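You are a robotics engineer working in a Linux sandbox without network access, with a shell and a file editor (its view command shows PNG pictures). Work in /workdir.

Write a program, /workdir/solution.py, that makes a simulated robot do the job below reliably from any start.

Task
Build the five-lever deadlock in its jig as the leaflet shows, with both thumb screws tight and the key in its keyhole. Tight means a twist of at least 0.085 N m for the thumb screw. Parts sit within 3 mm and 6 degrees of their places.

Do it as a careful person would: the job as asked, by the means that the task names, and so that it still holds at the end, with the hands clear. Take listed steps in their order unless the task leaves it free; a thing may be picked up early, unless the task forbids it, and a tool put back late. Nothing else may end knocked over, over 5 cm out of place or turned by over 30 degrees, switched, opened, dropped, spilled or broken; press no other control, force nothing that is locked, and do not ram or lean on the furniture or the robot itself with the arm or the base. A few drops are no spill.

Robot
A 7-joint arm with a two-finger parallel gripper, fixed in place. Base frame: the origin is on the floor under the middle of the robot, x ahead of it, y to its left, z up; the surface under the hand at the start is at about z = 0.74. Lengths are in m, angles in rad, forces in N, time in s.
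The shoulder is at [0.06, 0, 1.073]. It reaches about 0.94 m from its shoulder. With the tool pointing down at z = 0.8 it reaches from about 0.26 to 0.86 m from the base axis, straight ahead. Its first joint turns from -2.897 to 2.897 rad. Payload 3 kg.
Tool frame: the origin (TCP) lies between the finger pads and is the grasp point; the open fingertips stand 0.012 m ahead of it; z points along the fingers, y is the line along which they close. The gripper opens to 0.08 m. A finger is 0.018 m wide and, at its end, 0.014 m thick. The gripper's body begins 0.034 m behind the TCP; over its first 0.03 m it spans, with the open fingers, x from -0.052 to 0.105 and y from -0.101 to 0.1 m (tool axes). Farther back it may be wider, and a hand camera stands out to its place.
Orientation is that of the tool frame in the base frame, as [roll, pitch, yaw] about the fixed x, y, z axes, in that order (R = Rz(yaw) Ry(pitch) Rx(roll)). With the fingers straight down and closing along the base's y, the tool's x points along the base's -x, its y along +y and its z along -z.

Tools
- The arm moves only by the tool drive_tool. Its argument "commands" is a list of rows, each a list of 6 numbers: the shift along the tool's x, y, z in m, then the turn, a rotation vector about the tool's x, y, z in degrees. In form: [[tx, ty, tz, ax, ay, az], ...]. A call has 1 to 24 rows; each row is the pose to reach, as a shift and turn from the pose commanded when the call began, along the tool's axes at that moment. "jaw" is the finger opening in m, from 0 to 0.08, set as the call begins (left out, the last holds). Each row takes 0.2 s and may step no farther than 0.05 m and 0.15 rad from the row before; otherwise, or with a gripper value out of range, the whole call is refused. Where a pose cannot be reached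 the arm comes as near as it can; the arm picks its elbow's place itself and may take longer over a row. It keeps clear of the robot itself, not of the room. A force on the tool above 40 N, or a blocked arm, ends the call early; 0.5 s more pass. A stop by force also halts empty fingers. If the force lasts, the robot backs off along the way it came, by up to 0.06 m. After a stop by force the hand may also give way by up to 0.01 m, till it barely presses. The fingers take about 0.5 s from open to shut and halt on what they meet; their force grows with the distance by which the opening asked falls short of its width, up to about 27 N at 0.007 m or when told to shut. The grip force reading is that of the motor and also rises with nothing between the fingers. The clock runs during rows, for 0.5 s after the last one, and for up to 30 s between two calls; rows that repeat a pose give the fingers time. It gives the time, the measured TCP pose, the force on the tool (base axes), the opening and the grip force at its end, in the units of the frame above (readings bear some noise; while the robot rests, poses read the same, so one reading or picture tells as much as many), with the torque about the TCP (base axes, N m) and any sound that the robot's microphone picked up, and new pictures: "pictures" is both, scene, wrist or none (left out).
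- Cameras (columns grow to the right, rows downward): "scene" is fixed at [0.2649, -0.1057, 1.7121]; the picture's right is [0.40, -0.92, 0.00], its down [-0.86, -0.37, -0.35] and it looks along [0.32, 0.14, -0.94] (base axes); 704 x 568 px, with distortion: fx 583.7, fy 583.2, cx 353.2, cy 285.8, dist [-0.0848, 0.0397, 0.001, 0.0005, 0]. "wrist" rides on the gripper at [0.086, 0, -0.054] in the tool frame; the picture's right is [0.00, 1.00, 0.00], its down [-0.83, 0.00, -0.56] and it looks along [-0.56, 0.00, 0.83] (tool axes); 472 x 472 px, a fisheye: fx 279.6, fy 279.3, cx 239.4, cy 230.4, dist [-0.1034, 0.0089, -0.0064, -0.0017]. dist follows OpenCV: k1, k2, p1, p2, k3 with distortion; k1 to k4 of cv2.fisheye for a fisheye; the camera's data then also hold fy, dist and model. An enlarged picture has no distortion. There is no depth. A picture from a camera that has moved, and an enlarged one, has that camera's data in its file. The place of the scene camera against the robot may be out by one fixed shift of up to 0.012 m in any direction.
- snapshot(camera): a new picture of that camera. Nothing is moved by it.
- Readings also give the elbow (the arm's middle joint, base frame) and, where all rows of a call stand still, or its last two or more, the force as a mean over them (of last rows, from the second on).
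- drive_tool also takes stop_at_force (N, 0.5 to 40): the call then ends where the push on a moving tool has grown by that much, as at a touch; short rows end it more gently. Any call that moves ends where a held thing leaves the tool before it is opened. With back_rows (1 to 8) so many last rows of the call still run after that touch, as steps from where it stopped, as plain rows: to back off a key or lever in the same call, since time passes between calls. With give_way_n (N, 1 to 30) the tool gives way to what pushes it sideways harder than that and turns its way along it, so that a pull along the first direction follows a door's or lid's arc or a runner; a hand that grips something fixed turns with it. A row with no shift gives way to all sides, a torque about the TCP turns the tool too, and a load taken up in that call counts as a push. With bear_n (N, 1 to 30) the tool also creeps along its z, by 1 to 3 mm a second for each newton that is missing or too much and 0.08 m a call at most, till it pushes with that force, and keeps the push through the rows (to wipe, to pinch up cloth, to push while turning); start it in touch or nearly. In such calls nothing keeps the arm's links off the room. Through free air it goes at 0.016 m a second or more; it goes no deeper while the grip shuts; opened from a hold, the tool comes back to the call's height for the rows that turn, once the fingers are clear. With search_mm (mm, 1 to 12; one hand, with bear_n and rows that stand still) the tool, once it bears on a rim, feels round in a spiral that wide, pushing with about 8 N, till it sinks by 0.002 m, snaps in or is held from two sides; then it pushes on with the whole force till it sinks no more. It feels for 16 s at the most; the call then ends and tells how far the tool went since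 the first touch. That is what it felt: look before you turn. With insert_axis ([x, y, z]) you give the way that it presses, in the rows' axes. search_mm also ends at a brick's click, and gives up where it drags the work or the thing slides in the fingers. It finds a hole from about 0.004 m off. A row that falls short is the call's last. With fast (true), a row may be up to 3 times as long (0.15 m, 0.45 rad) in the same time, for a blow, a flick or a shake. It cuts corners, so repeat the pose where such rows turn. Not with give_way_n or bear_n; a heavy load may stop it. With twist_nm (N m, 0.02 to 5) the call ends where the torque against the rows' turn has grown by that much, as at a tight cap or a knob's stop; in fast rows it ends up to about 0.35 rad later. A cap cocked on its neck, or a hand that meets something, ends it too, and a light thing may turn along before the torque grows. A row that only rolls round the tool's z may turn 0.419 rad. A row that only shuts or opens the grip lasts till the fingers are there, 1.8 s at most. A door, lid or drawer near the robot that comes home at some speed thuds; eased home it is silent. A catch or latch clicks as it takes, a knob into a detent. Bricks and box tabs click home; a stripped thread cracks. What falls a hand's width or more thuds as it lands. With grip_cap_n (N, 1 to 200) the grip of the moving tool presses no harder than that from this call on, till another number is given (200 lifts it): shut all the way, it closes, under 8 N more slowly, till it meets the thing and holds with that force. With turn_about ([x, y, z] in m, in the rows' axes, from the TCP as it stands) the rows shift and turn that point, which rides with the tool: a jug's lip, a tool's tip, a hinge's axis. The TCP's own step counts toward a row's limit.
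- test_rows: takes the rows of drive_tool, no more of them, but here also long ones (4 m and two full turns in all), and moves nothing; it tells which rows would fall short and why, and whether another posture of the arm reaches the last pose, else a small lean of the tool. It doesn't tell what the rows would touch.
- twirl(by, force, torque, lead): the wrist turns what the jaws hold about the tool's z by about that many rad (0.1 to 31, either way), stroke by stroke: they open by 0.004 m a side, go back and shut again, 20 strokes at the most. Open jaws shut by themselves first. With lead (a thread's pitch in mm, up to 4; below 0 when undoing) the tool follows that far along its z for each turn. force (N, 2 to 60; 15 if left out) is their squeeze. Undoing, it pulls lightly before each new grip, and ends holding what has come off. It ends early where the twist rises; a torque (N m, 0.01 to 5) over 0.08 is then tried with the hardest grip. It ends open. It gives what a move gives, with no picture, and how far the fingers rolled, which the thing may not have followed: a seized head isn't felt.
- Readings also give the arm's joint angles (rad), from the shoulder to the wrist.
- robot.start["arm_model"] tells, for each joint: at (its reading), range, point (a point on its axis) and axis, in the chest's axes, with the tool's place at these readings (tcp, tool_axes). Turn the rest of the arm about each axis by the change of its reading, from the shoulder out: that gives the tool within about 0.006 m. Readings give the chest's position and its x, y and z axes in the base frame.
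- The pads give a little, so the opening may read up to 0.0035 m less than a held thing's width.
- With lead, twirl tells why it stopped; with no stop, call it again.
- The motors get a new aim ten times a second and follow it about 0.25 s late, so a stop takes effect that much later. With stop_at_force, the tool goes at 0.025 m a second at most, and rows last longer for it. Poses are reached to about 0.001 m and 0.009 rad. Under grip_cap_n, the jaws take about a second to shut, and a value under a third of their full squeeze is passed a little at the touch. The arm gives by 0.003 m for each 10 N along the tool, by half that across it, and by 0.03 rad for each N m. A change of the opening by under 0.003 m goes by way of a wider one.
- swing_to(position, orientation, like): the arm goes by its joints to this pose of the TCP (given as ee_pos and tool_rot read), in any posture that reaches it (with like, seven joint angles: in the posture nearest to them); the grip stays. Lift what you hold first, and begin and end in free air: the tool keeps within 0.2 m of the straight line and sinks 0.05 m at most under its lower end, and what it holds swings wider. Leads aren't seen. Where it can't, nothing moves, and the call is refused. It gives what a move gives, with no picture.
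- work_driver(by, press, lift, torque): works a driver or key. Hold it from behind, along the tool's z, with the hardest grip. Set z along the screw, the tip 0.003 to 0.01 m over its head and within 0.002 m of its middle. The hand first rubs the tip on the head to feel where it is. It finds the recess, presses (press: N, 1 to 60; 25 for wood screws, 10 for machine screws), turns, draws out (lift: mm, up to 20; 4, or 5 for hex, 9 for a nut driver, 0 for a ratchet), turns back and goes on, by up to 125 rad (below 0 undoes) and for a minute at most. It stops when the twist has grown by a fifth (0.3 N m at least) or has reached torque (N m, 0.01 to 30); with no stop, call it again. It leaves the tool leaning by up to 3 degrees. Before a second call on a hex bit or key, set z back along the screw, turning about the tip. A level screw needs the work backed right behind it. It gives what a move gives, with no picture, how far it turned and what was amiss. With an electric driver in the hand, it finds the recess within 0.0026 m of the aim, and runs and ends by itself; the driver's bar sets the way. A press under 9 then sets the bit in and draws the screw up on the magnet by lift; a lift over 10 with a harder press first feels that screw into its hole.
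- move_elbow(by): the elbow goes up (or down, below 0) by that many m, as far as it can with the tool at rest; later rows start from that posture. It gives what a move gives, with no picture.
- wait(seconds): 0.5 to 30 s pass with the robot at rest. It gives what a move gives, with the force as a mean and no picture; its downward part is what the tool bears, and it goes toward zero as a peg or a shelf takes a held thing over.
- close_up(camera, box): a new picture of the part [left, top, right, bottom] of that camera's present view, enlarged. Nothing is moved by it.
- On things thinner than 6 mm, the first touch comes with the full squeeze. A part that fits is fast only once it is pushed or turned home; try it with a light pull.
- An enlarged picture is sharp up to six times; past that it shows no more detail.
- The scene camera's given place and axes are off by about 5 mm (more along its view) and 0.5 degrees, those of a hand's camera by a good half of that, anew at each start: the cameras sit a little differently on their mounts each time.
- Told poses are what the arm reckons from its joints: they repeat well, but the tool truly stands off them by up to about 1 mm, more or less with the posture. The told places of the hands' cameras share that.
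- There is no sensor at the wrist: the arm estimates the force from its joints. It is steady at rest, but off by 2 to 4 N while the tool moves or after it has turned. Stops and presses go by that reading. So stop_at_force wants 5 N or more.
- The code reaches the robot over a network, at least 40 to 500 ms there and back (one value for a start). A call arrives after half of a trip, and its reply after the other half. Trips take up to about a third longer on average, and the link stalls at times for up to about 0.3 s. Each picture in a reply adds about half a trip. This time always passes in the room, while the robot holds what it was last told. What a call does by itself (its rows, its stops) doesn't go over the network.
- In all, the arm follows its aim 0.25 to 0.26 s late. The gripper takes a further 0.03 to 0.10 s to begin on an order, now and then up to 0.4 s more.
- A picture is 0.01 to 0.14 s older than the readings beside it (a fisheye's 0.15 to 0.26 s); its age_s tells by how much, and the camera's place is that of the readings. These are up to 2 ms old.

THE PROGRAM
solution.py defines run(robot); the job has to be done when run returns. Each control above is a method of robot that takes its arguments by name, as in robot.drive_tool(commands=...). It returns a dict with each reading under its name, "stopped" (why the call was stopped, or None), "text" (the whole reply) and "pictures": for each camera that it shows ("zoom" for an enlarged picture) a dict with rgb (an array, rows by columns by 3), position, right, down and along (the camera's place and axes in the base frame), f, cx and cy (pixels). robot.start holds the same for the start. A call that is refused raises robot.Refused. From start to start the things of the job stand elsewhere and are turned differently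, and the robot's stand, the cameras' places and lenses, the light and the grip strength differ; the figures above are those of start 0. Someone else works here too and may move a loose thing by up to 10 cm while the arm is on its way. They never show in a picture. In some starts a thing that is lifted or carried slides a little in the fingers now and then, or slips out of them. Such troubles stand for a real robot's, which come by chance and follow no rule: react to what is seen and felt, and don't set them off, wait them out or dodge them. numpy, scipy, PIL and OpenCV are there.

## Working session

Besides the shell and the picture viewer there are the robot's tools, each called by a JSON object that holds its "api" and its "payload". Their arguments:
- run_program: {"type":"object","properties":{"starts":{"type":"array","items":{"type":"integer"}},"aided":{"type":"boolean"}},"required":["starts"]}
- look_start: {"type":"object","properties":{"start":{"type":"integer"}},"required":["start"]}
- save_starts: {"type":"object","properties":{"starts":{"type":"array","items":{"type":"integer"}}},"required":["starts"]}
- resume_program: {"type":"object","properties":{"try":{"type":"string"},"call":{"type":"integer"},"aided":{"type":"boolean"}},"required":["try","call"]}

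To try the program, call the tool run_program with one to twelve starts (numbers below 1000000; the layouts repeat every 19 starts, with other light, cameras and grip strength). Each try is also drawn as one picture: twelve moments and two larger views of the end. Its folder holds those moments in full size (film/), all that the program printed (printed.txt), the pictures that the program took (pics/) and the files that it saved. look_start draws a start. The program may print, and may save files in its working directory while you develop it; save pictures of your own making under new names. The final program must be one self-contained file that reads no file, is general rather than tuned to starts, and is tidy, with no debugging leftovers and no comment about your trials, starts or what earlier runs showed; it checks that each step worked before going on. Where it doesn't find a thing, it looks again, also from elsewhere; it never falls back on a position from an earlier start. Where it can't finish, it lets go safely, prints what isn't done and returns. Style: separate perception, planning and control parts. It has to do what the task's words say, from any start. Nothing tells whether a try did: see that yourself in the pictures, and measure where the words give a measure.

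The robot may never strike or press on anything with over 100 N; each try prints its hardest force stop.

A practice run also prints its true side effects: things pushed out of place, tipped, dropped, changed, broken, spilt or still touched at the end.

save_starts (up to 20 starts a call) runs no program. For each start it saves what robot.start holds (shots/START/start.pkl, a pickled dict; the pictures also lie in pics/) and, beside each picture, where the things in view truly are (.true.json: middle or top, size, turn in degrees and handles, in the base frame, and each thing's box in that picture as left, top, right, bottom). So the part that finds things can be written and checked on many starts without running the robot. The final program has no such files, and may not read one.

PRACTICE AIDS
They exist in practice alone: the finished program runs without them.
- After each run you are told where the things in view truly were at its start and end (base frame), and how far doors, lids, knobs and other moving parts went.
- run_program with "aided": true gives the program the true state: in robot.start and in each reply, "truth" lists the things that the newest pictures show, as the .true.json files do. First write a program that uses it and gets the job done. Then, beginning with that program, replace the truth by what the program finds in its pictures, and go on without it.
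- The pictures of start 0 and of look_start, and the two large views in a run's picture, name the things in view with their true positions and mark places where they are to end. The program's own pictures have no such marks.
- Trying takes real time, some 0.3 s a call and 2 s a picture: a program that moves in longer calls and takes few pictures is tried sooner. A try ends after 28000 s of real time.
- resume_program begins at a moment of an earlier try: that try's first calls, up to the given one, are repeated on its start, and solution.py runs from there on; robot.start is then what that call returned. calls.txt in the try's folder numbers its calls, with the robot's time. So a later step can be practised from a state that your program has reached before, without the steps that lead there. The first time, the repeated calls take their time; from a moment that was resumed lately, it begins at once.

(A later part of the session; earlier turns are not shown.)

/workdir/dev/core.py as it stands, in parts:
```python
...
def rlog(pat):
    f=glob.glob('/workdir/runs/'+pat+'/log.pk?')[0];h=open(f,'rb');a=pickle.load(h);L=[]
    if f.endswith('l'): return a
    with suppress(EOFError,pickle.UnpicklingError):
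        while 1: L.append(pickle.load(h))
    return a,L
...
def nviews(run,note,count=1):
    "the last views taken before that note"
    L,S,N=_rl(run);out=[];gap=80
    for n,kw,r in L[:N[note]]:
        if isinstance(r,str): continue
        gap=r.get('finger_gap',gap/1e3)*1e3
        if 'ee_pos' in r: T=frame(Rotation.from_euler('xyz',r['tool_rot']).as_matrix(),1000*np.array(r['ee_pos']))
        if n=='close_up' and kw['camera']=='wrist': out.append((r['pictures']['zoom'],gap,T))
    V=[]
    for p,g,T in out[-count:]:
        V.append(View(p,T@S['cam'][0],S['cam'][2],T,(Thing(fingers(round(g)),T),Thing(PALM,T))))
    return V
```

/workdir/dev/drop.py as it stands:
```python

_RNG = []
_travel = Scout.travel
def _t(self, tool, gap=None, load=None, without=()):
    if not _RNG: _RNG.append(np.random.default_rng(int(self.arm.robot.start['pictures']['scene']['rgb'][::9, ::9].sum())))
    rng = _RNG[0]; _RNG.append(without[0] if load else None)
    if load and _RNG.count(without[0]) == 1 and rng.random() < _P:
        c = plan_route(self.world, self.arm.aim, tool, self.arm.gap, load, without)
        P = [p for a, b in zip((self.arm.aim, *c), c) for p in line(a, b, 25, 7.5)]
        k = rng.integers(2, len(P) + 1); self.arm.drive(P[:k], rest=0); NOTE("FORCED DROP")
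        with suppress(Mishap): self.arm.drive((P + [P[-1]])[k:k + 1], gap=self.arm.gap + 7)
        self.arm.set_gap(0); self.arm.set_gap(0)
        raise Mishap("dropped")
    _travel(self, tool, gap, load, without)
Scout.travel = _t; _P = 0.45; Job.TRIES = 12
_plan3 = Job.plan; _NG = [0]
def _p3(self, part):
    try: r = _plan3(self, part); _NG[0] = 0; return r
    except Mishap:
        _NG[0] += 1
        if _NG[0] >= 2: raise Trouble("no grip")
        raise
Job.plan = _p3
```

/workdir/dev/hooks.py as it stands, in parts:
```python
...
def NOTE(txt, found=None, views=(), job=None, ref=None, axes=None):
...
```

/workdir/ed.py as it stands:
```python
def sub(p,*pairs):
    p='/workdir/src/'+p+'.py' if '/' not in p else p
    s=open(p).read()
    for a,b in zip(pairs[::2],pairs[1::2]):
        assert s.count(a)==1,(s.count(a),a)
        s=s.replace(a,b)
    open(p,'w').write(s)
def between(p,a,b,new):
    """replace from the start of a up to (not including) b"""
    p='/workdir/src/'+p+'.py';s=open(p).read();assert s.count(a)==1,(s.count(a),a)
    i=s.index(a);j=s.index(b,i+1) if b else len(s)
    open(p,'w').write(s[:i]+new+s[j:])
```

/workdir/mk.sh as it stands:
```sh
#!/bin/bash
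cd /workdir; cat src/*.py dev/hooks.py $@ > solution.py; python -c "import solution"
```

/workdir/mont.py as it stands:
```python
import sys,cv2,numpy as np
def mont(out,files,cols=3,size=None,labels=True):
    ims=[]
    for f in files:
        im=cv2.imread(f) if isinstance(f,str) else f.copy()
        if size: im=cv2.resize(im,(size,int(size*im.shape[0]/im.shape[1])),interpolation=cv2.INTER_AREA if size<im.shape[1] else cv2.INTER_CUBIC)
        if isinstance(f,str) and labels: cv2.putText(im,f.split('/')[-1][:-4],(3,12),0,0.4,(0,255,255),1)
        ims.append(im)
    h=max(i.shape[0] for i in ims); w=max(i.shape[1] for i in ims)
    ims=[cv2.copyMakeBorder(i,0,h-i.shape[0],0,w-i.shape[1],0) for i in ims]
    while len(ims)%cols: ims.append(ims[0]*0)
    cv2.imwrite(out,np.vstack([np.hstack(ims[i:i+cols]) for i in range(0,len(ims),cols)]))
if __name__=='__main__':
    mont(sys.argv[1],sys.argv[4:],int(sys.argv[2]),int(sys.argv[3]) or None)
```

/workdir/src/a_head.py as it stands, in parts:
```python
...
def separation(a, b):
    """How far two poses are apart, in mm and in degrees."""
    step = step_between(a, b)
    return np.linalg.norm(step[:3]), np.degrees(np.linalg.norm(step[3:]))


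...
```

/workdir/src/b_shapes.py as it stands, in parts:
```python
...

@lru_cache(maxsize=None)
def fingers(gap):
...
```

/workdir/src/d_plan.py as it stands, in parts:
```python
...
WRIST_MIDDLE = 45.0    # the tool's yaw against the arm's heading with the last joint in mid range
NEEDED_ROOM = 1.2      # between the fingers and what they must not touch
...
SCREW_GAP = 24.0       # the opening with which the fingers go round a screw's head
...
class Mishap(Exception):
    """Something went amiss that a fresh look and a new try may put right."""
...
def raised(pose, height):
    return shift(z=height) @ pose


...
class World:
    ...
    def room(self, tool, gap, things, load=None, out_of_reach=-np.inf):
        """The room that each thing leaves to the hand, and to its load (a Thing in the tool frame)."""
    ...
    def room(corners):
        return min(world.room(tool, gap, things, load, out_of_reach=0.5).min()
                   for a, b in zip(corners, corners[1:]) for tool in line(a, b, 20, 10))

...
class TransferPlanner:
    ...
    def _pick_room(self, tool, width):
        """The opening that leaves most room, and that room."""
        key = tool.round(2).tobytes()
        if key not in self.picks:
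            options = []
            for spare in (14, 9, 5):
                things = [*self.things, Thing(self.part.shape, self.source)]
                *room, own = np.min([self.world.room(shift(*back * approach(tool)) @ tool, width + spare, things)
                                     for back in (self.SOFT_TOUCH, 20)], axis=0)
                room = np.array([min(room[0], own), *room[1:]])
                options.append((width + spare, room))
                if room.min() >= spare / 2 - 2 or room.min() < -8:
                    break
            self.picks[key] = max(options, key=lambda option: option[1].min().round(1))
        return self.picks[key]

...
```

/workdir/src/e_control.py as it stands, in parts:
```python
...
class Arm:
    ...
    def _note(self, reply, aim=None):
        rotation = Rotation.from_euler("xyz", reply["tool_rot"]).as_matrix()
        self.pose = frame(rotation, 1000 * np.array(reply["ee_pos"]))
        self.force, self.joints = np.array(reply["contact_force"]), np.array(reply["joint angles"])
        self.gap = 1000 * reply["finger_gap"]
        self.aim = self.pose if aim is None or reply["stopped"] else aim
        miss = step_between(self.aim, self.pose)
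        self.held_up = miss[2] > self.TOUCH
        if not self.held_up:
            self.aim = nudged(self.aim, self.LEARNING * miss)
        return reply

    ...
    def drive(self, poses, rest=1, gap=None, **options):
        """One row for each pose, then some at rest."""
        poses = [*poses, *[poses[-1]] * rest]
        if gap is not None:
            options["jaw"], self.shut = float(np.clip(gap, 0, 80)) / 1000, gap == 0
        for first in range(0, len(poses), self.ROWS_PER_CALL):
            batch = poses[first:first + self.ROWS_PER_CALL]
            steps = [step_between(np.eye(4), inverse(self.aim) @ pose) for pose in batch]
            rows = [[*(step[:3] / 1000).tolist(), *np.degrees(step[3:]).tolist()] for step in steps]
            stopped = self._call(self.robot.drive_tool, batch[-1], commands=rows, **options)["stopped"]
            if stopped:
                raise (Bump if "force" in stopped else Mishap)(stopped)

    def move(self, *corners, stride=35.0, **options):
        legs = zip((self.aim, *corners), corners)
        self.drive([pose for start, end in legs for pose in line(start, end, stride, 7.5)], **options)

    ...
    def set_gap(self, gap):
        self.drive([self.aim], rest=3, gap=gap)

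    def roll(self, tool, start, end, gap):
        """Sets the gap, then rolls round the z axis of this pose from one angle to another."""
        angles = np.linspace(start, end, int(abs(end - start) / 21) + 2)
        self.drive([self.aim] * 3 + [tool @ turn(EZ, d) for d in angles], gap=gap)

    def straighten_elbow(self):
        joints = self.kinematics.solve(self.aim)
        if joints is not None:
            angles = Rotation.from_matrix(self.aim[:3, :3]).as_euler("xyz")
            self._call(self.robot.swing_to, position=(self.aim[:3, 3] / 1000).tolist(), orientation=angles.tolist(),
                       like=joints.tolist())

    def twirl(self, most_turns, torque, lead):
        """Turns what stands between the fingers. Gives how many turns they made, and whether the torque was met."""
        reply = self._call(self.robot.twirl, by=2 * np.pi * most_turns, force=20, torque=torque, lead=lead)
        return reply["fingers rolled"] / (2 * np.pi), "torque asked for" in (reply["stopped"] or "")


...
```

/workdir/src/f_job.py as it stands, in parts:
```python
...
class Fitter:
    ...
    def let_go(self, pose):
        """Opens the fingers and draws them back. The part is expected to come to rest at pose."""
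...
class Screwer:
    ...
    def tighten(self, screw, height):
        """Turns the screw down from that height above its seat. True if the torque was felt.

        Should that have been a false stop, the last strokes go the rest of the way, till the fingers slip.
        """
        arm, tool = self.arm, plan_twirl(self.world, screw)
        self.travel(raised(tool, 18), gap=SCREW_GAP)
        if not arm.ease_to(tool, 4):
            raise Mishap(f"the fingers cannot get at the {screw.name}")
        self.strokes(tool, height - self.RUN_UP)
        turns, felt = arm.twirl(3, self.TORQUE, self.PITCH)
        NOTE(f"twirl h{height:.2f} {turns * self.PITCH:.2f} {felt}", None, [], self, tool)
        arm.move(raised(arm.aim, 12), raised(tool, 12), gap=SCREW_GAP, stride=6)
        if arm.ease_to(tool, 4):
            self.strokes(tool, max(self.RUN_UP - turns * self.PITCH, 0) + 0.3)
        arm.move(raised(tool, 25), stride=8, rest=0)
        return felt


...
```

```bash
cd /workdir && python mont.py pics/a.png 3 440 runs/027_start52/n001_0.jpg runs/027_start52/n001_1.jpg runs/025_start56/n001_0.jpg runs/025_start56/n001_1.jpg runs/025_start56/n003_0.jpg runs/025_start56/n005_0.jpg; for r in 023_start56 024_start56 025_start56 026_start52 027_start52; do echo "== $r"; cat runs/$r/printed.txt | tail -22 | cut -c1-170; done; tail -32 runs/025_start56/solution.py | cut -c1-220
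```

```text
== 023_start56
yaw 2 F[ 6.1 -7.   1.3] tcp[-0.  -0.1  0.1] g19.7
yaw 4 F[  4.8 -12.   -0.6] tcp[-0.2  0.1  0.1] g20.0
yaw 6 F[  6.1 -16.   -0.9] tcp[-0.3  0.6  0.2] g20.6
yaw 8 F[  9.8 -23.5  -0.6] tcp[-0.5  0.9  0.2] g21.1 bolt[ 1.9 -1.1  0.3] head[40.8  0.7  1.4] e0.60
yaw 4 F[ 3.8 -9.2 -0.8] tcp[-0.5  1.3  0.2] g20.0
yaw 0 F[-1.5  1.2  4.1] tcp[-0.1  1.1  0.3] g19.6
yaw -2 F[-4.   7.7  4.8] tcp[-0.   0.8  0.3] g19.7
yaw -4 F[-2.9 13.2  3.9] tcp[-0.1  0.4  0.2] g20.1
yaw -6 F[-6.2 18.4  7.2] tcp[-0.1  0.   0.1] g20.6
yaw -8 F[-5.2 21.   3.2] tcp[-0.5 -0.7 -0.1] g21.1
yaw -10 F[-5.4 26.3  6.1] tcp[-0.6 -1.2 -0.1] g21.6
yaw -13 F[-4.4 31.5  7.7] tcp[-1.  -1.6  0.2] g22.6
stopped in row 3: the force on the tool passed its limit at 43 N (the readings are from after the stop); the commanded pose is now the measured one
end F[-2.9  2.   3. ] tcp[-1.2 -2.1  0.2] g22.7 bolt[ 1.9 17.4 -8.7] head[46.3 -2.8  0.3] e0.21
sim 152 s, cpu 2 s, 29 calls
== 024_start56
pitch 2.0 F[ 5.9 -4.4 -6.5] tcp[ 0.  -0.1  0.2] g19.7
pitch 4.0 F[ 10.   -6.5 -12.5] tcp[-0.2 -0.2  0.4] g19.7
pitch 6.0 F[  8.4  -7.7 -16.5] tcp[-0.5 -0.2  0.6] g19.6 bolt[ 1.2 -1.6 -0.3] head[40.4 -0.4  1.7] e0.61
pitch 8.0 F[ 13.6  -9.2 -23.2] tcp[-0.5 -0.3  0.9] g19.7
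pitch 10.0 F[ 16.5 -11.1 -28.1] tcp[-0.9 -0.2  1.3] g19.6
pitch 10.8 F[ 17.  -10.  -29.2] tcp[-1.  -0.2  1.4] g19.6 bolt[ 1.2 -1.5 -0.1] head[40.7 -0.3  1.6] e0.58
pitch 11.6 F[ 19.8 -10.1 -32.3] tcp[-1.2 -0.1  1.6] g19.6
stopped in row 2: the force on the tool passed its limit at 42 N (the readings are from after the stop); the commanded pose is now the measured one
end F[ 2.3 -4.2 -5.1] tcp[-1.3  0.   1.8] g19.6 bolt[ 1.2 -1.5  0.1] head[40.6 -0.   1.6] e0.56
sim 150 s, cpu 1 s, 29 calls
== 025_start56
[ 1. -0.  0.] F[-27.8  -2.4   1.3] tcp[ 1.3 -0.9  0.2] g19.6
[ 1. -0.  0.] F[-31.5  -0.9   0.1] tcp[ 2.5 -1.5  0.3] g19.6
[ 1. -0.  0.] F[-28.9  -0.1   0. ] tcp[ 3.7 -1.7  0.5] g19.6
[ 1. -0.  0.] F[-29.3  -2.7  -1.6] tcp[ 4.6 -1.8  0.5] g19.6 bolt[ 1.1 -1.4 -1.4] head[42.3 -1.9  1.8] e0.59
rest F[ 1.6 -3.1  0.2] tcp[ 4.6 -1.7  0.5] g19.6
[ 0.  -0.8 -0. ] F[ 0.9 19.2 -2. ] tcp[ 4.5 -6.2  0.3] g19.7
[ 0.  -0.8 -0. ] F[-2.3 22.  17.8] tcp[  5.7 -13.3   9.7] g20.0
[ 0.  -0.8 -0. ] F[ 3.8 19.8 -4.3] tcp[  4.7 -18.3  11.5] g19.2
[ 0.  -0.8 -0. ] F[-0.2 19.5 -1.3] tcp[  3.7 -24.2  11.9] g19.2 bolt[  1.6  -1.9 -16.2] head[ 40.  -23.    2.6] e0.60
rest F[2.2 1.3 0.1] tcp[  3.7 -24.1  11.9] g19.2
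[ 1. -0.  0.] F[-0.4  0.5 -0.6] tcp[ 28.4 -23.6  13.8] g0.0
stopped in row 1: the held thing left the tool; the commanded pose is now the measured one
end F[-0.1 -0.  -0.1] tcp[ 28.8 -22.6  13.6] g0.0 bolt[ -3.2 -24.  -16.8] head[ 75.2 -31.3  14. ] e0.20
sim 323 s, cpu 2 s, 63 calls
== 026_start52
156.57756792155982 [ 0.8  0.7  0.   1.8  0.   0.6 -2.7]
t50 F[-4.7 31.   0.9] M0.11 tcp[42.6 -0.4 18.7] g19.9 [14.6 17.1 -1.6] y-121.2 x-18.0 e0.56
t98 F[-0.7 31.2  4.5] M0.20 tcp[43.9 -0.5 18.5] g20.2 [12.7 16.8 -1.6] y-125.0 x-19.2 e0.56
t147 F[-7.7 28.  -6.2] M0.30 tcp[44.9 -0.6 19. ] g20.4 [11.7 17.1 -1.1] y-125.7 x-19.0 e0.60
t196 F[ 1.1 32.  -2.7] M0.06 tcp[46.5 -0.8 19. ] g20.8 [10.4 16.3  3.2] y-126.1 x-20.0 e0.35
stopped in row 2: the held thing left the tool; the commanded pose is now the measured one
t231 F[-0.  -1.8  1.6] M-0.22 tcp[47.3  0.9 19. ] g0.0 [-12.4  13.9  10.3] y-132.0 x-25.0 e0.04
t231 F[ 0.1 -1.2  1.7] M-0.22 tcp[46.4  0.9 19. ] g0.0 [-13.1  13.   10.5] y-132.2 x-26.3 e0.05
sim 310 s, cpu 2 s, 156 calls
== 027_start52
z4 F[ 1.9 -3.2 -9.8] M[-2.9  1.8 -1.4] d[ 0.1 -0.4  0.2] [-0.  -0.1 -0.2] g19.7
z8 F[ -0.8  -4.3 -14.5] M[-1.5  1.7 -2.7] d[ 0.1 -0.8  0.6] [-0.  -0.2 -0.5] g19.7
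z12 F[ -6.7  -8.5 -23.9] M[-0.5  0.5 -3.9] d[ 0.6 -1.   1.7] [-0.  -0.2 -0.6] g19.7
z15 F[ 1.2 -0.1  2.6] M[ 1.7  1.2 -0.9] d[-0.4  0.  15.1] [ 0.2  0.1 -0.1] g0.0
stopped in row 1: the held thing left the tool; the commanded pose is now the measured one
sim 93 s, cpu 1 s, 28 calls
    self.scout.locate(DEAD_BOLT); seen = w.sightings[DEAD_BOLT]
    pinch = Pinch((38, 0, 8), EY, 20, 2 if abs(apply(inverse(J) @ seen.pose, (40, 0, 0))[1]) < 50 else 7)
    grip = min(grips(pinch, seen.pose), key=lambda g: g[0, 0])
    tool = seen.pose @ grip
    self.scout.travel(raised(tool, 25), gap=30); arm.ease_to(tool, 5); arm.settle(tool); F0 = arm.force; arm.set_gap(0)
    B = seen.pose; T0 = arm.pose; held = inverse(T0) @ B
    def say(t, pic=False):
        s = f"{t} F{(arm.force - F0) @ B[:3,:3]} tcp{apply(inverse(B), arm.pose[:3,3]) - apply(inverse(B), T0[:3,3])} g{arm.gap:.1f}"
        if pic:
            v = self.cameras.look(apply(arm.pose @ held, BOLT.middle), 60); o = find_in_hand(Thing(BOLT, held), v, ()); P = v.tool @ o.pose
            s += f" bolt{np.degrees(step_between(np.eye(4), inverse(B) @ P)[3:])} head{apply(inverse(B) @ P, (40,0,0))} e{o.edges:.2f}"
            NOTE(t, Sighting(BOLT, P), [v], self)
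        print(s)
    piv = B @ shift(-45)
    def at(p, y=0): return piv @ turn(EZ, y) @ turn(EY, -p) @ inverse(piv) @ T0
    def go(T):
        arm.drive([T], rest=2); arm.aim = T
    try:
        for way, n in (((1,0,0),4), ((0,-.8,0),4), ((1,0,0),4), ((0,0,1),3)):
            way = B[:3,:3] @ np.array(way, float); d = 4*way
            for k in range(n):
                for _ in range(4):
                    d = d + np.clip(.3*(33*way + (arm.force - F0)), -5, 5)
                    y = heading(apply(inverse(B @ shift(-38)), arm.pose[:3,3]))
                    go(frame(at(0, y)[:3,:3], arm.pose[:3,3] + d))
                T = arm.aim; arm._note(arm.robot.wait(seconds=15)); arm.aim = T
                say(f"{way @ B[:3,:3]}", k == n-1)
            go(frame(arm.aim[:3,:3], arm.pose[:3,3])); say('rest')
    except Mishap as e: print(e); say('end', True)
    raise Trouble('x')
Job.mount = _x
Job.give_up = Job.report = lambda *a: None
```

View /workdir/pics/a.png

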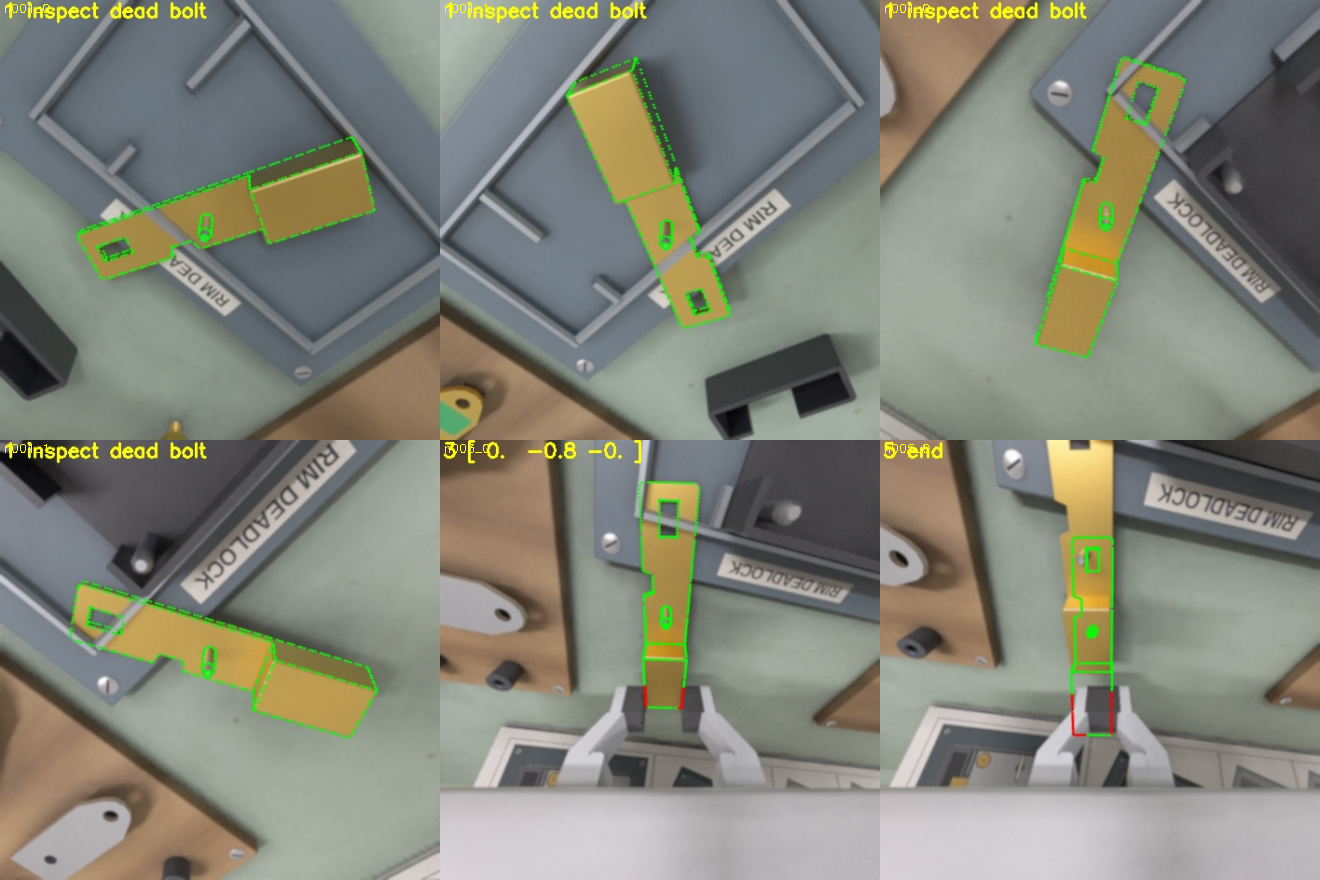

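```bash
cd /workdir/dev && cat > t.py <<'X'
from core import *
st,L=rlog('033_start67')
for k in [599,*range(626,636),654]:
    n,kw,r=L[k]
    if isinstance(r,str): print(k,n,len(kw['commands']),np.array(kw['commands'][0])*[1e3,1e3,1e3,1,1,1],r);continue
    if n=='twirl': print(k,r['text'][:260].replace('\n',' | '), r['fingers rolled']);continue
    if 'commands' in kw: print(k,n,len(kw['commands']),np.array(kw['commands'][-1])*[1e3,1e3,1e3,1,1,1],kw.get('jaw'),r['joint angles'][-1],r['finger_gap'])
X
python t.py; cd ..; grep -h -A1 "hover key" runs/033*/notes.txt | grep -o "gap.*" | tr '\n' ' '; grep -h twirl runs/033*/notes.txt | cut -d' ' -f4-6 | tr '\n' ';'; python mont.py pics/a.png 3 440 runs/033_start62/n115_0.jpg runs/033_start62/n115_1.jpg runs/033_start63/n111_0.jpg
```

```text
599 time: 1144.7 | ee_pos: [0.6284, 0.0717, 0.7902] | tool_rot: [3.141, 0.004, 2.934] | contact_force: [-1.3, 0.1, 0.9] | mean force: [-1.43, 0.11, 0.74] | wrist_torque: [0.04, -0.23, 0.06] | finger_gap: 0.0216 | grip_force: 0.1 | joint angles: [0.188, 0.548, -0.058, 2.117, 0.065 14.661
626 drive_tool 4 [0. 0. 0. 0. 0. 0.] 0.024 -1.447 0.0242
627 time: 1397.4 | ee_pos: [0.6287, 0.0705, 0.7908] | tool_rot: [3.14, -0.005, 0.808] | contact_force: [-0.1, 2.7, -5.1] | mean force: [-0.33, 2.71, -4.37] | wrist_torque: [0.32, -0.04, 0.22] | finger_gap: 0.0215 | grip_force: 0.2 | joint angles: [0.649, 0.625, -0.499, 2.091, 0.5 16.773
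628 drive_tool 20 [  0.25  -1.01 -11.49  -0.24  -0.27 119.81] 0.024 2.073 0.0245
629 drive_tool 1 [-0.98  0.04  0.26 -0.04 -0.05 19.37] 0.024 2.075 0.0245
630 drive_tool 2 [-0.14  0.01  3.06 -0.01 -0.01  4.84] None 2.075 0.0245
631 drive_tool 2 [ -0.4    0.06 -15.81  -0.03  -0.04  14.53] None 2.075 0.0245
632 drive_tool 20 [ -27.32  105.95 -201.67   -0.08    0.01  126.19] 0.08 2.075 0.08
633 drive_tool 1 [  33.35  -43.49 -103.93    0.08   -0.01  -31.27] row 1 steps farther than a row can; nothing moved
634 drive_tool 5 [  0.01   0.   -25.     0.    -0.     0.  ] None 2.077 0.08
635 drive_tool 12 [  17.54  -80.23 -130.87    0.14   -0.01  -56.28] 0.08 1.274 0.08
654 time: 1521.0 | ee_pos: [0.6282, 0.0714, 0.7904] | tool_rot: [-3.141, 0.002, -2.606] | contact_force: [-0.8, -1.3, 2.6] | mean force: [-0.9, -1.57, 2.82] | wrist_torque: [0.07, -0.05, 0.02] | finger_gap: 0.0205 | grip_force: 0.0 | joint angles: [0.038, 0.546, 0.08, 2.119, -0.0 9.529
gap 3.6 gap 4.0 gap 3.9 gap 3.8 gap 3.8 gap 3.9 gap 3.8 h4.35 1.72 True;h4.68 1.34 True;h4.39 1.78 True;h4.79 1.78 True;h4.61 1.51 True;h4.63 1.53 True;h4.27 1.72 True;h4.53 1.48 True;h4.32 1.87 False;h0.40 2.14 False;h0.40 1.21 True;h4.81 1.94 True;h4.30 1.74 True;h4.25 1.78 True;h4.79 2.09 False;h0.40 0.39 True;h4.47 1.54 True;h4.27 1.83 True;h5.14 0.81 True;
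```

View /workdir/pics/a.png

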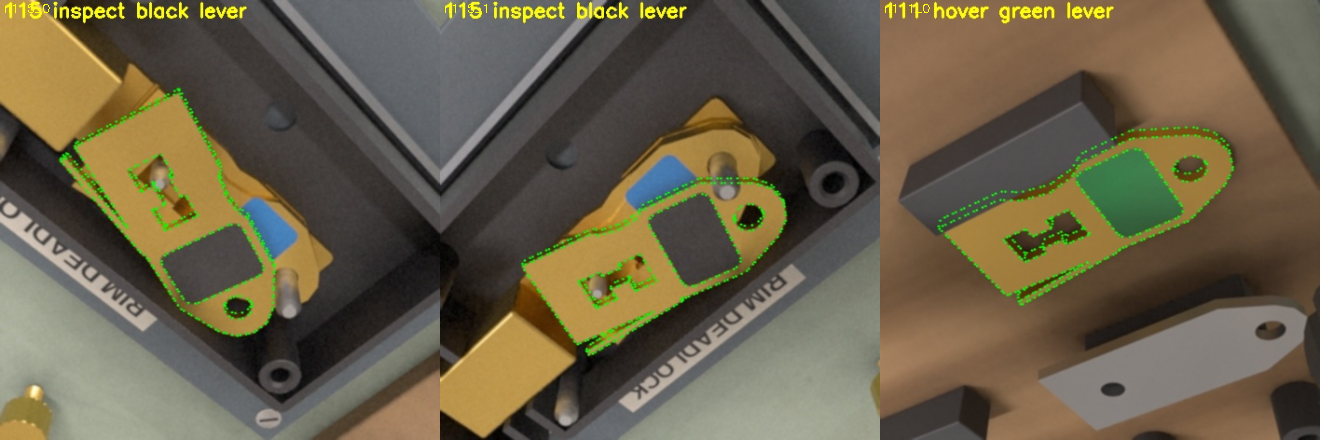

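```bash
cd /workdir && cat > e.py <<'X'
from ed import *
sub('d_plan', '''            options = []
            for spare in (14, 9, 5):
''', '''            options, shut = [], self.world.room(raised(tool, self.SOFT_TOUCH), width, self.things) + NEEDED_ROOM
            for spare in (14, 9, 5):
''', '''                room = np.array([min(room[0], own), *room[1:]])
''', '''                room = np.minimum([min(room[0], own), *room[1:]], shut)
''', '''        """The opening that leaves most room, and that room."""''', '''        """The opening that leaves most room to come down and to close, and that room."""''')
sub('b_shapes', '@lru_cache(maxsize=None)', '@lru_cache(maxsize=16)')
sub('e_control', '''            if stopped:
                raise (Bump if "force" in stopped else Mishap)(stopped)
''', '''            if stopped:
                raise (Bump if "force" in stopped else Mishap)(stopped)
            if max(separation(self.pose, batch[-1])) > 15:
                self.aim = self.pose
                raise Mishap("the arm has fallen short")
''', '''    def straighten_elbow(self):
''', '''    def centre_wrist(self):
        self.roll(self.aim, 0, -np.degrees(self.joints[6]) - WRIST_MIDDLE, None)

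    def straighten_elbow(self):
''')
sub('f_job', '''        arm.set_gap(0)
        NOTE("gripped", None, [], self, tool)
        if abs(arm.gap - transfer.pinch.width + 1.2) > 3:
            raise Mishap(f"the fingers have missed the {part.name}")
''', '''        for gap in (max(transfer.pinch.width - 7, 0), 0):
            arm.set_gap(gap)
            NOTE("gripped", None, [], self, tool)
            if abs(arm.gap - transfer.pinch.width + 0.8) > 2.8:
                self.let_go(source)
                raise Mishap(f"the fingers have missed the {part.name}")
''', '''        arm.move(raised(arm.aim, 12), raised(tool, 12), gap=SCREW_GAP, stride=6)
''', '''        arm.move(raised(arm.aim, 12), gap=SCREW_GAP, stride=6, rest=0)
        arm.centre_wrist()
        arm.move(raised(tool, 12))
''')
X
PYTHONPATH=. python e.py; grep -h "gripped" runs/0{20,22,33}*/notes.txt | grep -o "gap.*" | cut -d' ' -f2 | sort -n | uniq -c | awk '{printf "%s:%s ",$2,$1}'; ./mk.sh dev/drop.py
```

```text
0.0:1 3.0:2 3.1:1 3.3:1 3.4:5 3.6:3 3.8:5 3.9:5 4.0:1 11.8:1 12.3:2 12.5:7 12.6:12 12.7:9 12.8:12 12.9:34 13.0:13 13.2:1 15.8:1 19.1:2 19.2:10 19.3:3 19.4:9 19.5:14 19.6:8 19.7:7 19.8:2 21.6:1 21.7:2 22.6:8 22.7:18 22.8:18 22.9:16 23.0:52 23.1:23 23.2:25 23.3:3 23.4:3 23.5:1 23.6:3 31.5:1 32.2:3 32.5:1 32.9:1 39.0:1 56.4:1 56.7:4 56.8:3 56.9:5 57.0:3 57.7:2 57.9:1 58.0:2 58.2:2 58.8:1 58.9:3 59.0:3 59.1:6 59.2:8 59.3:5 59.4:6 59.5:4 59.6:9 59.7:21 59.8:21 59.9:9 60.0:7 60.1:1 
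```

{"api": "run_program", "payload": {"starts": [76,77,78,79,80,81,82,83,90]}}

```text
start 76: the program ran to its end; ended at 1758 s after 1000 calls; force stops 1, the hardest at 40 N; side effects: none; picture: runs/034_start76/film.png
truly, at the start (base frame, m): lock case middle [0.44, 0.089, 0.753], turned 95.0 degrees; bolt keep middle [0.531, 0.212, 0.758], turned 61.0 degrees; dead bolt middle [0.731, 0.043, 0.749], turned 2.0 degrees; red lever middle [0.626, -0.147, 0.759], turned -89.0 degrees; white lever middle [0.565, -0.063, 0.759], turned -86.0 degrees; blue lever middle [0.69, -0.149, 0.759], turned -90.0 degrees; black lever middle [0.566, -0.149, 0.759], turned -90.0 degrees; green lever middle [0.628, -0.061, 0.759], turned -82.0 degrees; spacer plate middle [0.688, -0.073, 0.759], turned -90.0 degrees; cover plate middle [0.698, 0.257, 0.759], turned -85.0 degrees; lever key middle [0.736, -0.157, 0.784], turned -90.0 degrees; thumb screw middle [0.536, 0.125, 0.75], turned -53.0 degrees; thumb screw middle [0.57, 0.003, 0.761], turned 55.0 degrees; detent ring middle [0.426, -0.252, 0.752], turned -90.0 degrees; contact rotor middle [0.426, -0.308, 0.757], turned -90.0 degrees; face cap middle [0.496, -0.264, 0.753], turned -90.0 degrees
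truly, at the end (base frame, m): lock case middle [0.606, 0.082, 0.763], turned -91.0 degrees; bolt keep middle [0.605, 0.015, 0.76], turned -90.0 degrees; dead bolt middle [0.612, 0.066, 0.761], turned -91.0 degrees; cover plate middle [0.606, 0.082, 0.772], turned -91.0 degrees; lever key middle [0.736, -0.157, 0.784], turned -90.0 degrees; thumb screw middle [0.629, 0.122, 0.772], turned -45.0 degrees; thumb screw middle [0.588, 0.016, 0.762], turned -103.0 degrees; rivet middle [0.576, 0.395, 0.765], turned -90.0 degrees; rivet middle [0.624, 0.395, 0.765], turned -90.0 degrees; deadlock leaflet middle [0.911, -0.008, 0.873], turned -90.0 degrees; face cap middle [0.496, -0.264, 0.753], turned -90.0 degrees; detent ring middle [0.426, -0.252, 0.752], turned -90.0 degrees; locking bar middle [0.576, 0.443, 0.76], turned -90.0 degrees
Stopped: no grip.
Not fitted: thumb screw 2, key.
sim 1758 s, cpu 547 s, 1000 calls, 425 MB

start 77: the program ran to its end; ended at 1980 s after 1199 calls; force stops 0; side effects: none; picture: runs/034_start77/film.png
truly, at the start (base frame, m): lock case middle [0.139, 0.525, 0.753], turned 161.0 degrees; bolt keep middle [0.449, 0.635, 0.75], turned 96.0 degrees; dead bolt middle [0.27, 0.531, 0.749], turned 105.0 degrees; red lever middle [0.514, 0.445, 0.759], turned -45.0 degrees; white lever middle [0.417, 0.454, 0.759], turned -46.0 degrees; blue lever middle [0.558, 0.489, 0.759], turned -45.0 degrees; black lever middle [0.462, 0.395, 0.758], turned -45.0 degrees; green lever middle [0.46, 0.499, 0.759], turned -45.0 degrees; spacer plate middle [0.49, 0.53, 0.754], turned -46.0 degrees; cover plate middle [0.277, 0.795, 0.759], turned -45.0 degrees; lever key middle [0.596, 0.515, 0.784], turned -45.0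 degrees; thumb screw middle [0.383, 0.379, 0.75], turned -51.0 degrees; thumb screw middle [0.666, 0.598, 0.75], turned 24.0 degrees; detent ring middle [0.444, 0.229, 0.752], turned -45.0 degrees
truly, at the end (base frame, m): lock case middle [0.335, 0.592, 0.763], turned -45.0 degrees; bolt keep middle [0.383, 0.545, 0.76], turned -45.0 degrees; dead bolt middle [0.351, 0.585, 0.761], turned -45.0 degrees; spacer plate middle [0.336, 0.6, 0.769], turned -44.0 degrees; cover plate middle [0.335, 0.592, 0.772], turned -45.0 degrees; lever key middle [0.322, 0.579, 0.786], turned -46.0 degrees; thumb screw middle [0.349, 0.548, 0.772], turned -63.0 degrees; thumb screw middle [0.322, 0.637, 0.772], turned 127.0 degrees; rivet middle [0.093, 0.793, 0.765], turned -45.0 degrees; rivet middle [0.127, 0.827, 0.765], turned -45.0 degrees; deadlock leaflet middle [0.504, 0.849, 0.873], turned -46.0 degrees; face cap middle [0.502, 0.27, 0.753], turned -45.0 degrees; detent ring middle [0.444, 0.229, 0.752], turned -45.0 degrees; locking bar middle [0.059, 0.827, 0.76], turned -45.0 degrees
The lock is built.
sim 1980 s, cpu 375 s, 1199 calls, 374 MB

start 78: the program ran to its end; ended at 1295 s after 737 calls; force stops 1, the hardest at 40 N; side effects: none; picture: runs/034_start78/film.png
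truly, at the start (base frame, m): lock case middle [0.21, 0.638, 0.759], turned 159.0 degrees; bolt keep middle [0.524, 0.632, 0.75], turned 83.0 degrees; dead bolt middle [0.487, 0.752, 0.749], turned -30.0 degrees; red lever middle [0.585, 0.445, 0.759], turned -45.0 degrees; white lever middle [0.487, 0.455, 0.759], turned -45.0 degrees; blue lever middle [0.629, 0.489, 0.759], turned -45.0 degrees; black lever middle [0.541, 0.401, 0.759], turned -45.0 degrees; green lever middle [0.531, 0.499, 0.759], turned -45.0 degrees; spacer plate middle [0.572, 0.542, 0.759], turned -43.0 degrees; cover plate middle [0.344, 0.785, 0.759], turned -36.0 degrees; lever key middle [0.667, 0.515, 0.784], turned -45.0 degrees; thumb screw middle [0.355, 0.635, 0.761], turned -3.0 degrees; thumb screw middle [0.343, 0.428, 0.75], turned -145.0 degrees; contact rotor middle [0.554, 0.19, 0.757], turned -45.0 degrees; switch base middle [0.591, 0.142, 0.76], turned -33.0 degrees; detent ring middle [0.515, 0.229, 0.752], turned -45.0 degrees
truly, at the end (base frame, m): lock case middle [0.406, 0.593, 0.763], turned -45.0 degrees; bolt keep middle [0.453, 0.545, 0.76], turned -45.0 degrees; dead bolt middle [0.421, 0.587, 0.761], turned -45.0 degrees; red lever middle [0.408, 0.602, 0.757], turned -45.0 degrees; white lever middle [0.357, 0.416, 0.741], turned 37.0 degrees; blue lever middle [0.629, 0.489, 0.759], turned -45.0 degrees; black lever middle [0.541, 0.401, 0.759], turned -45.0 degrees; green lever middle [0.531, 0.499, 0.759], turned -45.0 degrees; spacer plate middle [0.572, 0.542, 0.759], turned -43.0 degrees; cover plate middle [0.344, 0.785, 0.759], turned -36.0 degrees; lever key middle [0.667, 0.515, 0.784], turned -45.0 degrees; thumb screw middle [0.355, 0.635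, 0.761], turned -3.0 degrees; thumb screw middle [0.296, 0.448, 0.751], turned -145.0 degrees; rivet middle [0.163, 0.793, 0.765], turned -45.0 degrees; rivet middle [0.197, 0.827, 0.765], turned -45.0 degrees; face cap middle [0.573, 0.27, 0.753], turned -45.0 degrees
Stopped: the white lever will not go in.
Not fitted: white lever, blue lever, black lever, green lever, spacer plate, cover plate, thumb screw 1, thumb screw 2, key.
sim 1296 s, cpu 330 s, 737 calls, 420 MB

start 79: the program ran to its end; ended at 1791 s after 995 calls; force stops 1, the hardest at 40 N; side effects: none; picture: runs/034_start79/film.png
truly, at the start (base frame, m): lock case middle [0.512, 0.144, 0.76], turned -125.0 degrees; bolt keep middle [0.495, -0.034, 0.75], turned -37.0 degrees; dead bolt middle [0.626, 0.161, 0.757], turned 62.0 degrees; red lever middle [0.628, -0.249, 0.759], turned -90.0 degrees; white lever middle [0.568, -0.174, 0.759], turned -89.0 degrees; blue lever middle [0.69, -0.249, 0.759], turned -90.0 degrees; black lever middle [0.566, -0.249, 0.759], turned -90.0 degrees; green lever middle [0.622, -0.167, 0.759], turned -87.0 degrees; spacer plate middle [0.688, -0.173, 0.759], turned -90.0 degrees; cover plate middle [0.708, 0.166, 0.759], turned -90.0 degrees; lever key middle [0.736, -0.257, 0.784], turned -90.0 degrees; thumb screw middle [0.485, 0.05, 0.75], turned -50.0 degrees; thumb screw middle [0.646, 0.077, 0.758], turned 77.0 degrees; rivet middle [0.624, 0.295, 0.765], turned -90.0 degrees; locking bar middle [0.576, 0.343, 0.76], turned -90.0 degrees; lock cylinder middle [0.576, 0.391, 0.758], turned -90.0 degrees
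truly, at the end (base frame, m): lock case middle [0.606, -0.018, 0.763], turned -90.0 degrees; bolt keep middle [0.606, -0.085, 0.76], turned -90.0 degrees; dead bolt middle [0.611, -0.035, 0.761], turned -90.0 degrees; cover plate middle [0.605, -0.019, 0.772], turned -91.0 degrees; lever key middle [0.588, -0.018, 0.787], turned -92.0 degrees; thumb screw middle [0.584, -0.059, 0.772], turned -102.0 degrees; thumb screw middle [0.628, 0.023, 0.772], turned 52.0 degrees; rivet middle [0.576, 0.295, 0.765], turned -90.0 degrees; rivet middle [0.624, 0.295, 0.765], turned -90.0 degrees; deadlock leaflet middle [0.893, -0.103, 0.873], turned -93.0 degrees; face cap middle [0.496, -0.364, 0.753], turned -90.0 degrees; detent ring middle [0.426, -0.352, 0.752], turned -90.0 degrees; locking bar middle [0.576, 0.343, 0.76], turned -90.0 degrees
The lock is built.
sim 1791 s, cpu 226 s, 995 calls, 372 MB

start 80: the program ran to its end; ended at 1510 s after 894 calls; force stops 0; side effects: none; picture: runs/034_start80/film.png
truly, at the start (base frame, m): lock case middle [0.259, 0.492, 0.753], turned 6.0 degrees; bolt keep middle [0.13, 0.559, 0.75], turned 157.0 degrees; dead bolt middle [0.242, 0.625, 0.757], turned -126.0 degrees; red lever middle [0.506, 0.439, 0.758], turned -45.0 degrees; white lever middle [0.416, 0.455, 0.759], turned -45.0 degrees; blue lever middle [0.558, 0.489, 0.759], turned -45.0 degrees; black lever middle [0.47, 0.401, 0.759], turned -45.0 degrees; green lever middle [0.46, 0.503, 0.759], turned -48.0 degrees; spacer plate middle [0.508, 0.542, 0.759], turned -46.0 degrees; cover plate middle [0.277, 0.795, 0.759], turned -45.0 degrees; lever key middle [0.596, 0.516, 0.784], turned -45.0 degrees; thumb screw middle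 [0.454, 0.603, 0.75], turned 136.0 degrees; thumb screw middle [0.609, 0.569, 0.75], turned -132.0 degrees
truly, at the end (base frame, m): lock case middle [0.335, 0.593, 0.763], turned -46.0 degrees; bolt keep middle [0.383, 0.545, 0.76], turned -45.0 degrees; dead bolt middle [0.351, 0.586, 0.761], turned -46.0 degrees; spacer plate middle [0.336, 0.601, 0.769], turned -45.0 degrees; cover plate middle [0.335, 0.594, 0.772], turned -46.0 degrees; lever key middle [0.321, 0.582, 0.787], turned -52.0 degrees; thumb screw middle [0.348, 0.549, 0.772], turned 139.0 degrees; thumb screw middle [0.322, 0.638, 0.772], turned 166.0 degrees; rivet middle [0.092, 0.793, 0.765], turned -45.0 degrees; deadlock leaflet middle [0.482, 0.835, 0.873], turned -48.0 degrees; rivet middle [0.126, 0.827, 0.765], turned -45.0 degrees; face cap middle [0.502, 0.27, 0.753], turned -45.0 degrees; detent ring middle [0.444, 0.229, 0.752], turned -45.0 degrees; locking bar middle [0.058, 0.827, 0.76], turned -45.0 degrees
Stopped: the key cannot be found.
Not fitted: key.
sim 1510 s, cpu 98 s, 894 calls, 382 MB

start 81: the program ran to its end; ended at 527 s after 281 calls; force stops 0; side effects: none; picture: runs/034_start81/film.png
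truly, at the start (base frame, m): lock case middle [0.52, 0.305, 0.761], turned -176.0 degrees; bolt keep middle [0.415, 0.153, 0.75], turned -99.0 degrees; dead bolt middle [0.514, 0.403, 0.753], turned -173.0 degrees; red lever middle [0.628, -0.099, 0.759], turned -90.0 degrees; white lever middle [0.557, -0.011, 0.758], turned -90.0 degrees; blue lever middle [0.69, -0.099, 0.759], turned -90.0 degrees; black lever middle [0.57, -0.096, 0.759], turned -88.0 degrees; green lever middle [0.617, -0.022, 0.757], turned -90.0 degrees; spacer plate middle [0.692, -0.019, 0.759], turned -97.0 degrees; cover plate middle [0.707, 0.307, 0.759], turned -91.0 degrees; lever key middle [0.736, -0.107, 0.784], turned -90.0 degrees; thumb screw middle [0.697, 0.145, 0.75], turned -173.0 degrees; thumb screw middle [0.416, -0.14, 0.75], turned 84.0 degrees; rivet middle [0.576, 0.445, 0.765], turned -90.0 degrees; locking bar middle [0.576, 0.493, 0.76], turned -90.0 degrees; rivet middle [0.624, 0.445, 0.765], turned -90.0 degrees
truly, at the end (base frame, m): lock case middle [0.485, 0.115, 0.753], turned -90.0 degrees; bolt keep middle [0.581, 0.027, 0.757], turned -90.0 degrees; dead bolt middle [0.514, 0.403, 0.753], turned -173.0 degrees; red lever middle [0.628, -0.099, 0.759], turned -90.0 degrees; white lever middle [0.543, -0.023, 0.749], turned -90.0 degrees; blue lever middle [0.69, -0.099, 0.759], turned -90.0 degrees; black lever middle [0.57, -0.096, 0.759], turned -88.0 degrees; green lever middle [0.617, -0.022, 0.757], turned -90.0 degrees; spacer plate middle [0.692, -0.019, 0.759], turned -97.0 degrees; cover plate middle [0.707, 0.307, 0.759], turned -91.0 degrees; lever key middle [0.736, -0.107, 0.784], turned -90.0 degrees; thumb screw middle [0.697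, 0.145, 0.75], turned -173.0 degrees; thumb screw middle [0.416, -0.14, 0.75], turned 84.0 degrees; rivet middle [0.576, 0.445, 0.765], turned -90.0 degrees; rivet middle [0.624, 0.445, 0.765], turned -90.0 degrees; deadlock leaflet middle [0.905, 0.127, 0.873], turned -88.0 degrees
Stopped: the bolt keep cannot be found.
Not fitted: bolt keep, dead bolt, red lever, white lever, blue lever, black lever, green lever, spacer plate, cover plate, thumb screw 1, thumb screw 2, key.
sim 527 s, cpu 164 s, 281 calls, 386 MB

start 82: the program ran to its end; ended at 1143 s after 620 calls; force stops 1, the hardest at 40 N; side effects: none; picture: runs/034_start82/film.png
truly, at the start (base frame, m): lock case middle [0.5, 0.396, 0.761], turned 57.0 degrees; bolt keep middle [0.688, 0.121, 0.75], turned -76.0 degrees; dead bolt middle [0.47, 0.223, 0.755], turned -167.0 degrees; red lever middle [0.568, -0.049, 0.758], turned -90.0 degrees; white lever middle [0.508, 0.036, 0.759], turned -90.0 degrees; blue lever middle [0.64, -0.049, 0.759], turned -90.0 degrees; black lever middle [0.516, -0.049, 0.759], turned -90.0 degrees; green lever middle [0.582, 0.029, 0.759], turned -85.0 degrees; spacer plate middle [0.638, 0.027, 0.759], turned -90.0 degrees; cover plate middle [0.649, 0.362, 0.759], turned -90.0 degrees; lever key middle [0.686, -0.057, 0.784], turned -90.0 degrees; thumb screw middle [0.402, 0.097, 0.75], turned 142.0 degrees; thumb screw middle [0.437, 0.144, 0.75], turned -44.0 degrees; face cap middle [0.446, -0.164, 0.753], turned -90.0 degrees; detent ring middle [0.376, -0.152, 0.752], turned -90.0 degrees; contact rotor middle [0.376, -0.208, 0.757], turned -90.0 degrees
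truly, at the end (base frame, m): lock case middle [0.556, 0.182, 0.763], turned -90.0 degrees; bolt keep middle [0.555, 0.116, 0.76], turned -90.0 degrees; dead bolt middle [0.562, 0.166, 0.761], turned -91.0 degrees; red lever middle [0.467, 0.074, 0.747], turned 24.0 degrees; white lever middle [0.535, -0.046, 0.756], turned -95.0 degrees; blue lever middle [0.64, -0.049, 0.759], turned -90.0 degrees; black lever middle [0.513, -0.049, 0.759], turned -99.0 degrees; green lever middle [0.591, 0.019, 0.754], turned -95.0 degrees; spacer plate middle [0.638, 0.027, 0.759], turned -90.0 degrees; cover plate middle [0.649, 0.362, 0.759], turned -90.0 degrees; lever key middle [0.686, -0.057, 0.784], turned -90.0 degrees; thumb screw middle [0.376, 0.231, 0.751], turned 160.0 degrees; thumb screw middle [0.416, 0.181, 0.747], turned 4.0 degrees; rivet middle [0.526, 0.495, 0.765], turned -90.0 degrees; rivet middle [0.574, 0.495, 0.765], turned -90.0 degrees; deadlock leaflet middle [0.857, 0.203, 0.873], turned -83.0 degrees
Stopped: the red lever will not go in.
Not fitted: red lever, white lever, blue lever, black lever, green lever, spacer plate, cover plate, thumb screw 1, thumb screw 2, key.
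sim 1143 s, cpu 349 s, 620 calls, 373 MB

start 83: the program ran to its end; ended at 1770 s after 1057 calls; force stops 0; side effects: none; picture: runs/034_start83/film.png
truly, at the start (base frame, m): lock case middle [0.482, 0.205, 0.758], turned -21.0 degrees; bolt keep middle [0.729, -0.057, 0.75], turned 173.0 degrees; dead bolt middle [0.496, 0.073, 0.754], turned -133.0 degrees; red lever middle [0.628, -0.249, 0.759], turned -90.0 degrees; white lever middle [0.566, -0.173, 0.759], turned -90.0 degrees; blue lever middle [0.69, -0.249, 0.759], turned -90.0 degrees; black lever middle [0.566, -0.249, 0.759], turned -90.0 degrees; green lever middle [0.618, -0.164, 0.758], turned -83.0 degrees; spacer plate middle [0.67, -0.158, 0.749], turned -90.0 degrees; cover plate middle [0.708, 0.166, 0.759], turned -90.0 degrees; lever key middle [0.736, -0.257, 0.784], turned -90.0 degrees; thumb screw middle [0.585, 0.007, 0.761], turned -13.0 degrees; thumb screw middle [0.511, 0.005, 0.75], turned -52.0 degrees; locking bar middle [0.576, 0.343, 0.76], turned -90.0 degrees; lock cylinder middle [0.576, 0.391, 0.758], turned -90.0 degrees; shackle middle [0.662, 0.366, 0.78], turned -90.0 degrees
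truly, at the end (base frame, m): lock case middle [0.607, -0.018, 0.763], turned -90.0 degrees; bolt keep middle [0.606, -0.085, 0.76], turned -91.0 degrees; dead bolt middle [0.612, -0.033, 0.761], turned -90.0 degrees; cover plate middle [0.607, -0.018, 0.772], turned -90.0 degrees; lever key middle [0.736, -0.257, 0.784], turned -90.0 degrees; thumb screw middle [0.591, -0.085, 0.762], turned 102.0 degrees; thumb screw middle [0.628, 0.023, 0.772], turned -51.0 degrees; rivet middle [0.576, 0.295, 0.765], turned -90.0 degrees; deadlock leaflet middle [0.878, -0.096, 0.873], turned -92.0 degrees; rivet middle [0.624, 0.295, 0.765], turned -90.0 degrees; face cap middle [0.496, -0.364, 0.753], turned -90.0 degrees; detent ring middle [0.426, -0.352, 0.752], turned -90.0 degrees; locking bar middle [0.576, 0.343, 0.76], turned -90.0 degrees
Stopped: the thumb screw 2 will not go in.
Not fitted: thumb screw 2, key.
sim 1770 s, cpu 483 s, 1057 calls, 426 MB

start 90: the program ran to its end; ended at 204 s after 111 calls; force stops 0; side effects: none; picture: runs/034_start90/film.png
truly, at the start (base frame, m): lock case middle [0.331, 0.535, 0.76], turned -174.0 degrees; bolt keep middle [0.621, 0.538, 0.75], turned -152.0 degrees; dead bolt middle [0.536, 0.487, 0.758], turned -160.0 degrees; red lever middle [0.691, 0.339, 0.759], turned -45.0 degrees; white lever middle [0.586, 0.356, 0.759], turned -46.0 degrees; blue lever middle [0.73, 0.381, 0.759], turned -43.0 degrees; black lever middle [0.647, 0.295, 0.759], turned -45.0 degrees; green lever middle [0.635, 0.389, 0.759], turned -49.0 degrees; spacer plate middle [0.678, 0.435, 0.759], turned -50.0 degrees; cover plate middle [0.454, 0.689, 0.759], turned -45.0 degrees; lever key middle [0.773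, 0.409, 0.784], turned -45.0 degrees; thumb screw middle [0.557, 0.606, 0.75], turned -71.0 degrees; thumb screw middle [0.406, 0.411, 0.75], turned -53.0 degrees; detent ring middle [0.621, 0.123, 0.752], turned -45.0 degrees; contact rotor middle [0.66, 0.083, 0.757], turned -45.0 degrees; face cap middle [0.679, 0.164, 0.753], turned -45.0 degrees
truly, at the end (base frame, m): lock case middle [0.331, 0.535, 0.76], turned -174.0 degrees; bolt keep middle [0.621, 0.538, 0.75], turned -152.0 degrees; dead bolt middle [0.535, 0.488, 0.758], turned -163.0 degrees; red lever middle [0.691, 0.339, 0.759], turned -45.0 degrees; white lever middle [0.586, 0.356, 0.759], turned -46.0 degrees; blue lever middle [0.73, 0.381, 0.759], turned -43.0 degrees; black lever middle [0.647, 0.295, 0.759], turned -45.0 degrees; green lever middle [0.635, 0.389, 0.759], turned -49.0 degrees; spacer plate middle [0.678, 0.435, 0.759], turned -50.0 degrees; cover plate middle [0.454, 0.689, 0.759], turned -45.0 degrees; lever key middle [0.773, 0.409, 0.784], turned -45.0 degrees; thumb screw middle [0.557, 0.606, 0.75], turned -71.0 degrees; thumb screw middle [0.406, 0.411, 0.75], turned -53.0 degrees; rivet middle [0.269, 0.687, 0.765], turned -45.0 degrees; rivet middle [0.303, 0.721, 0.765], turned -45.0 degrees; deadlock leaflet middle [0.788, 0.628, 0.873], turned -43.0 degrees
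Stopped: the dead bolt is stuck fast.
Not fitted: lock case, bolt keep, dead bolt, red lever, white lever, blue lever, black lever, green lever, spacer plate, cover plate, thumb screw 1, thumb screw 2, key.
sim 204 s, cpu 33 s, 111 calls, 373 MB
```

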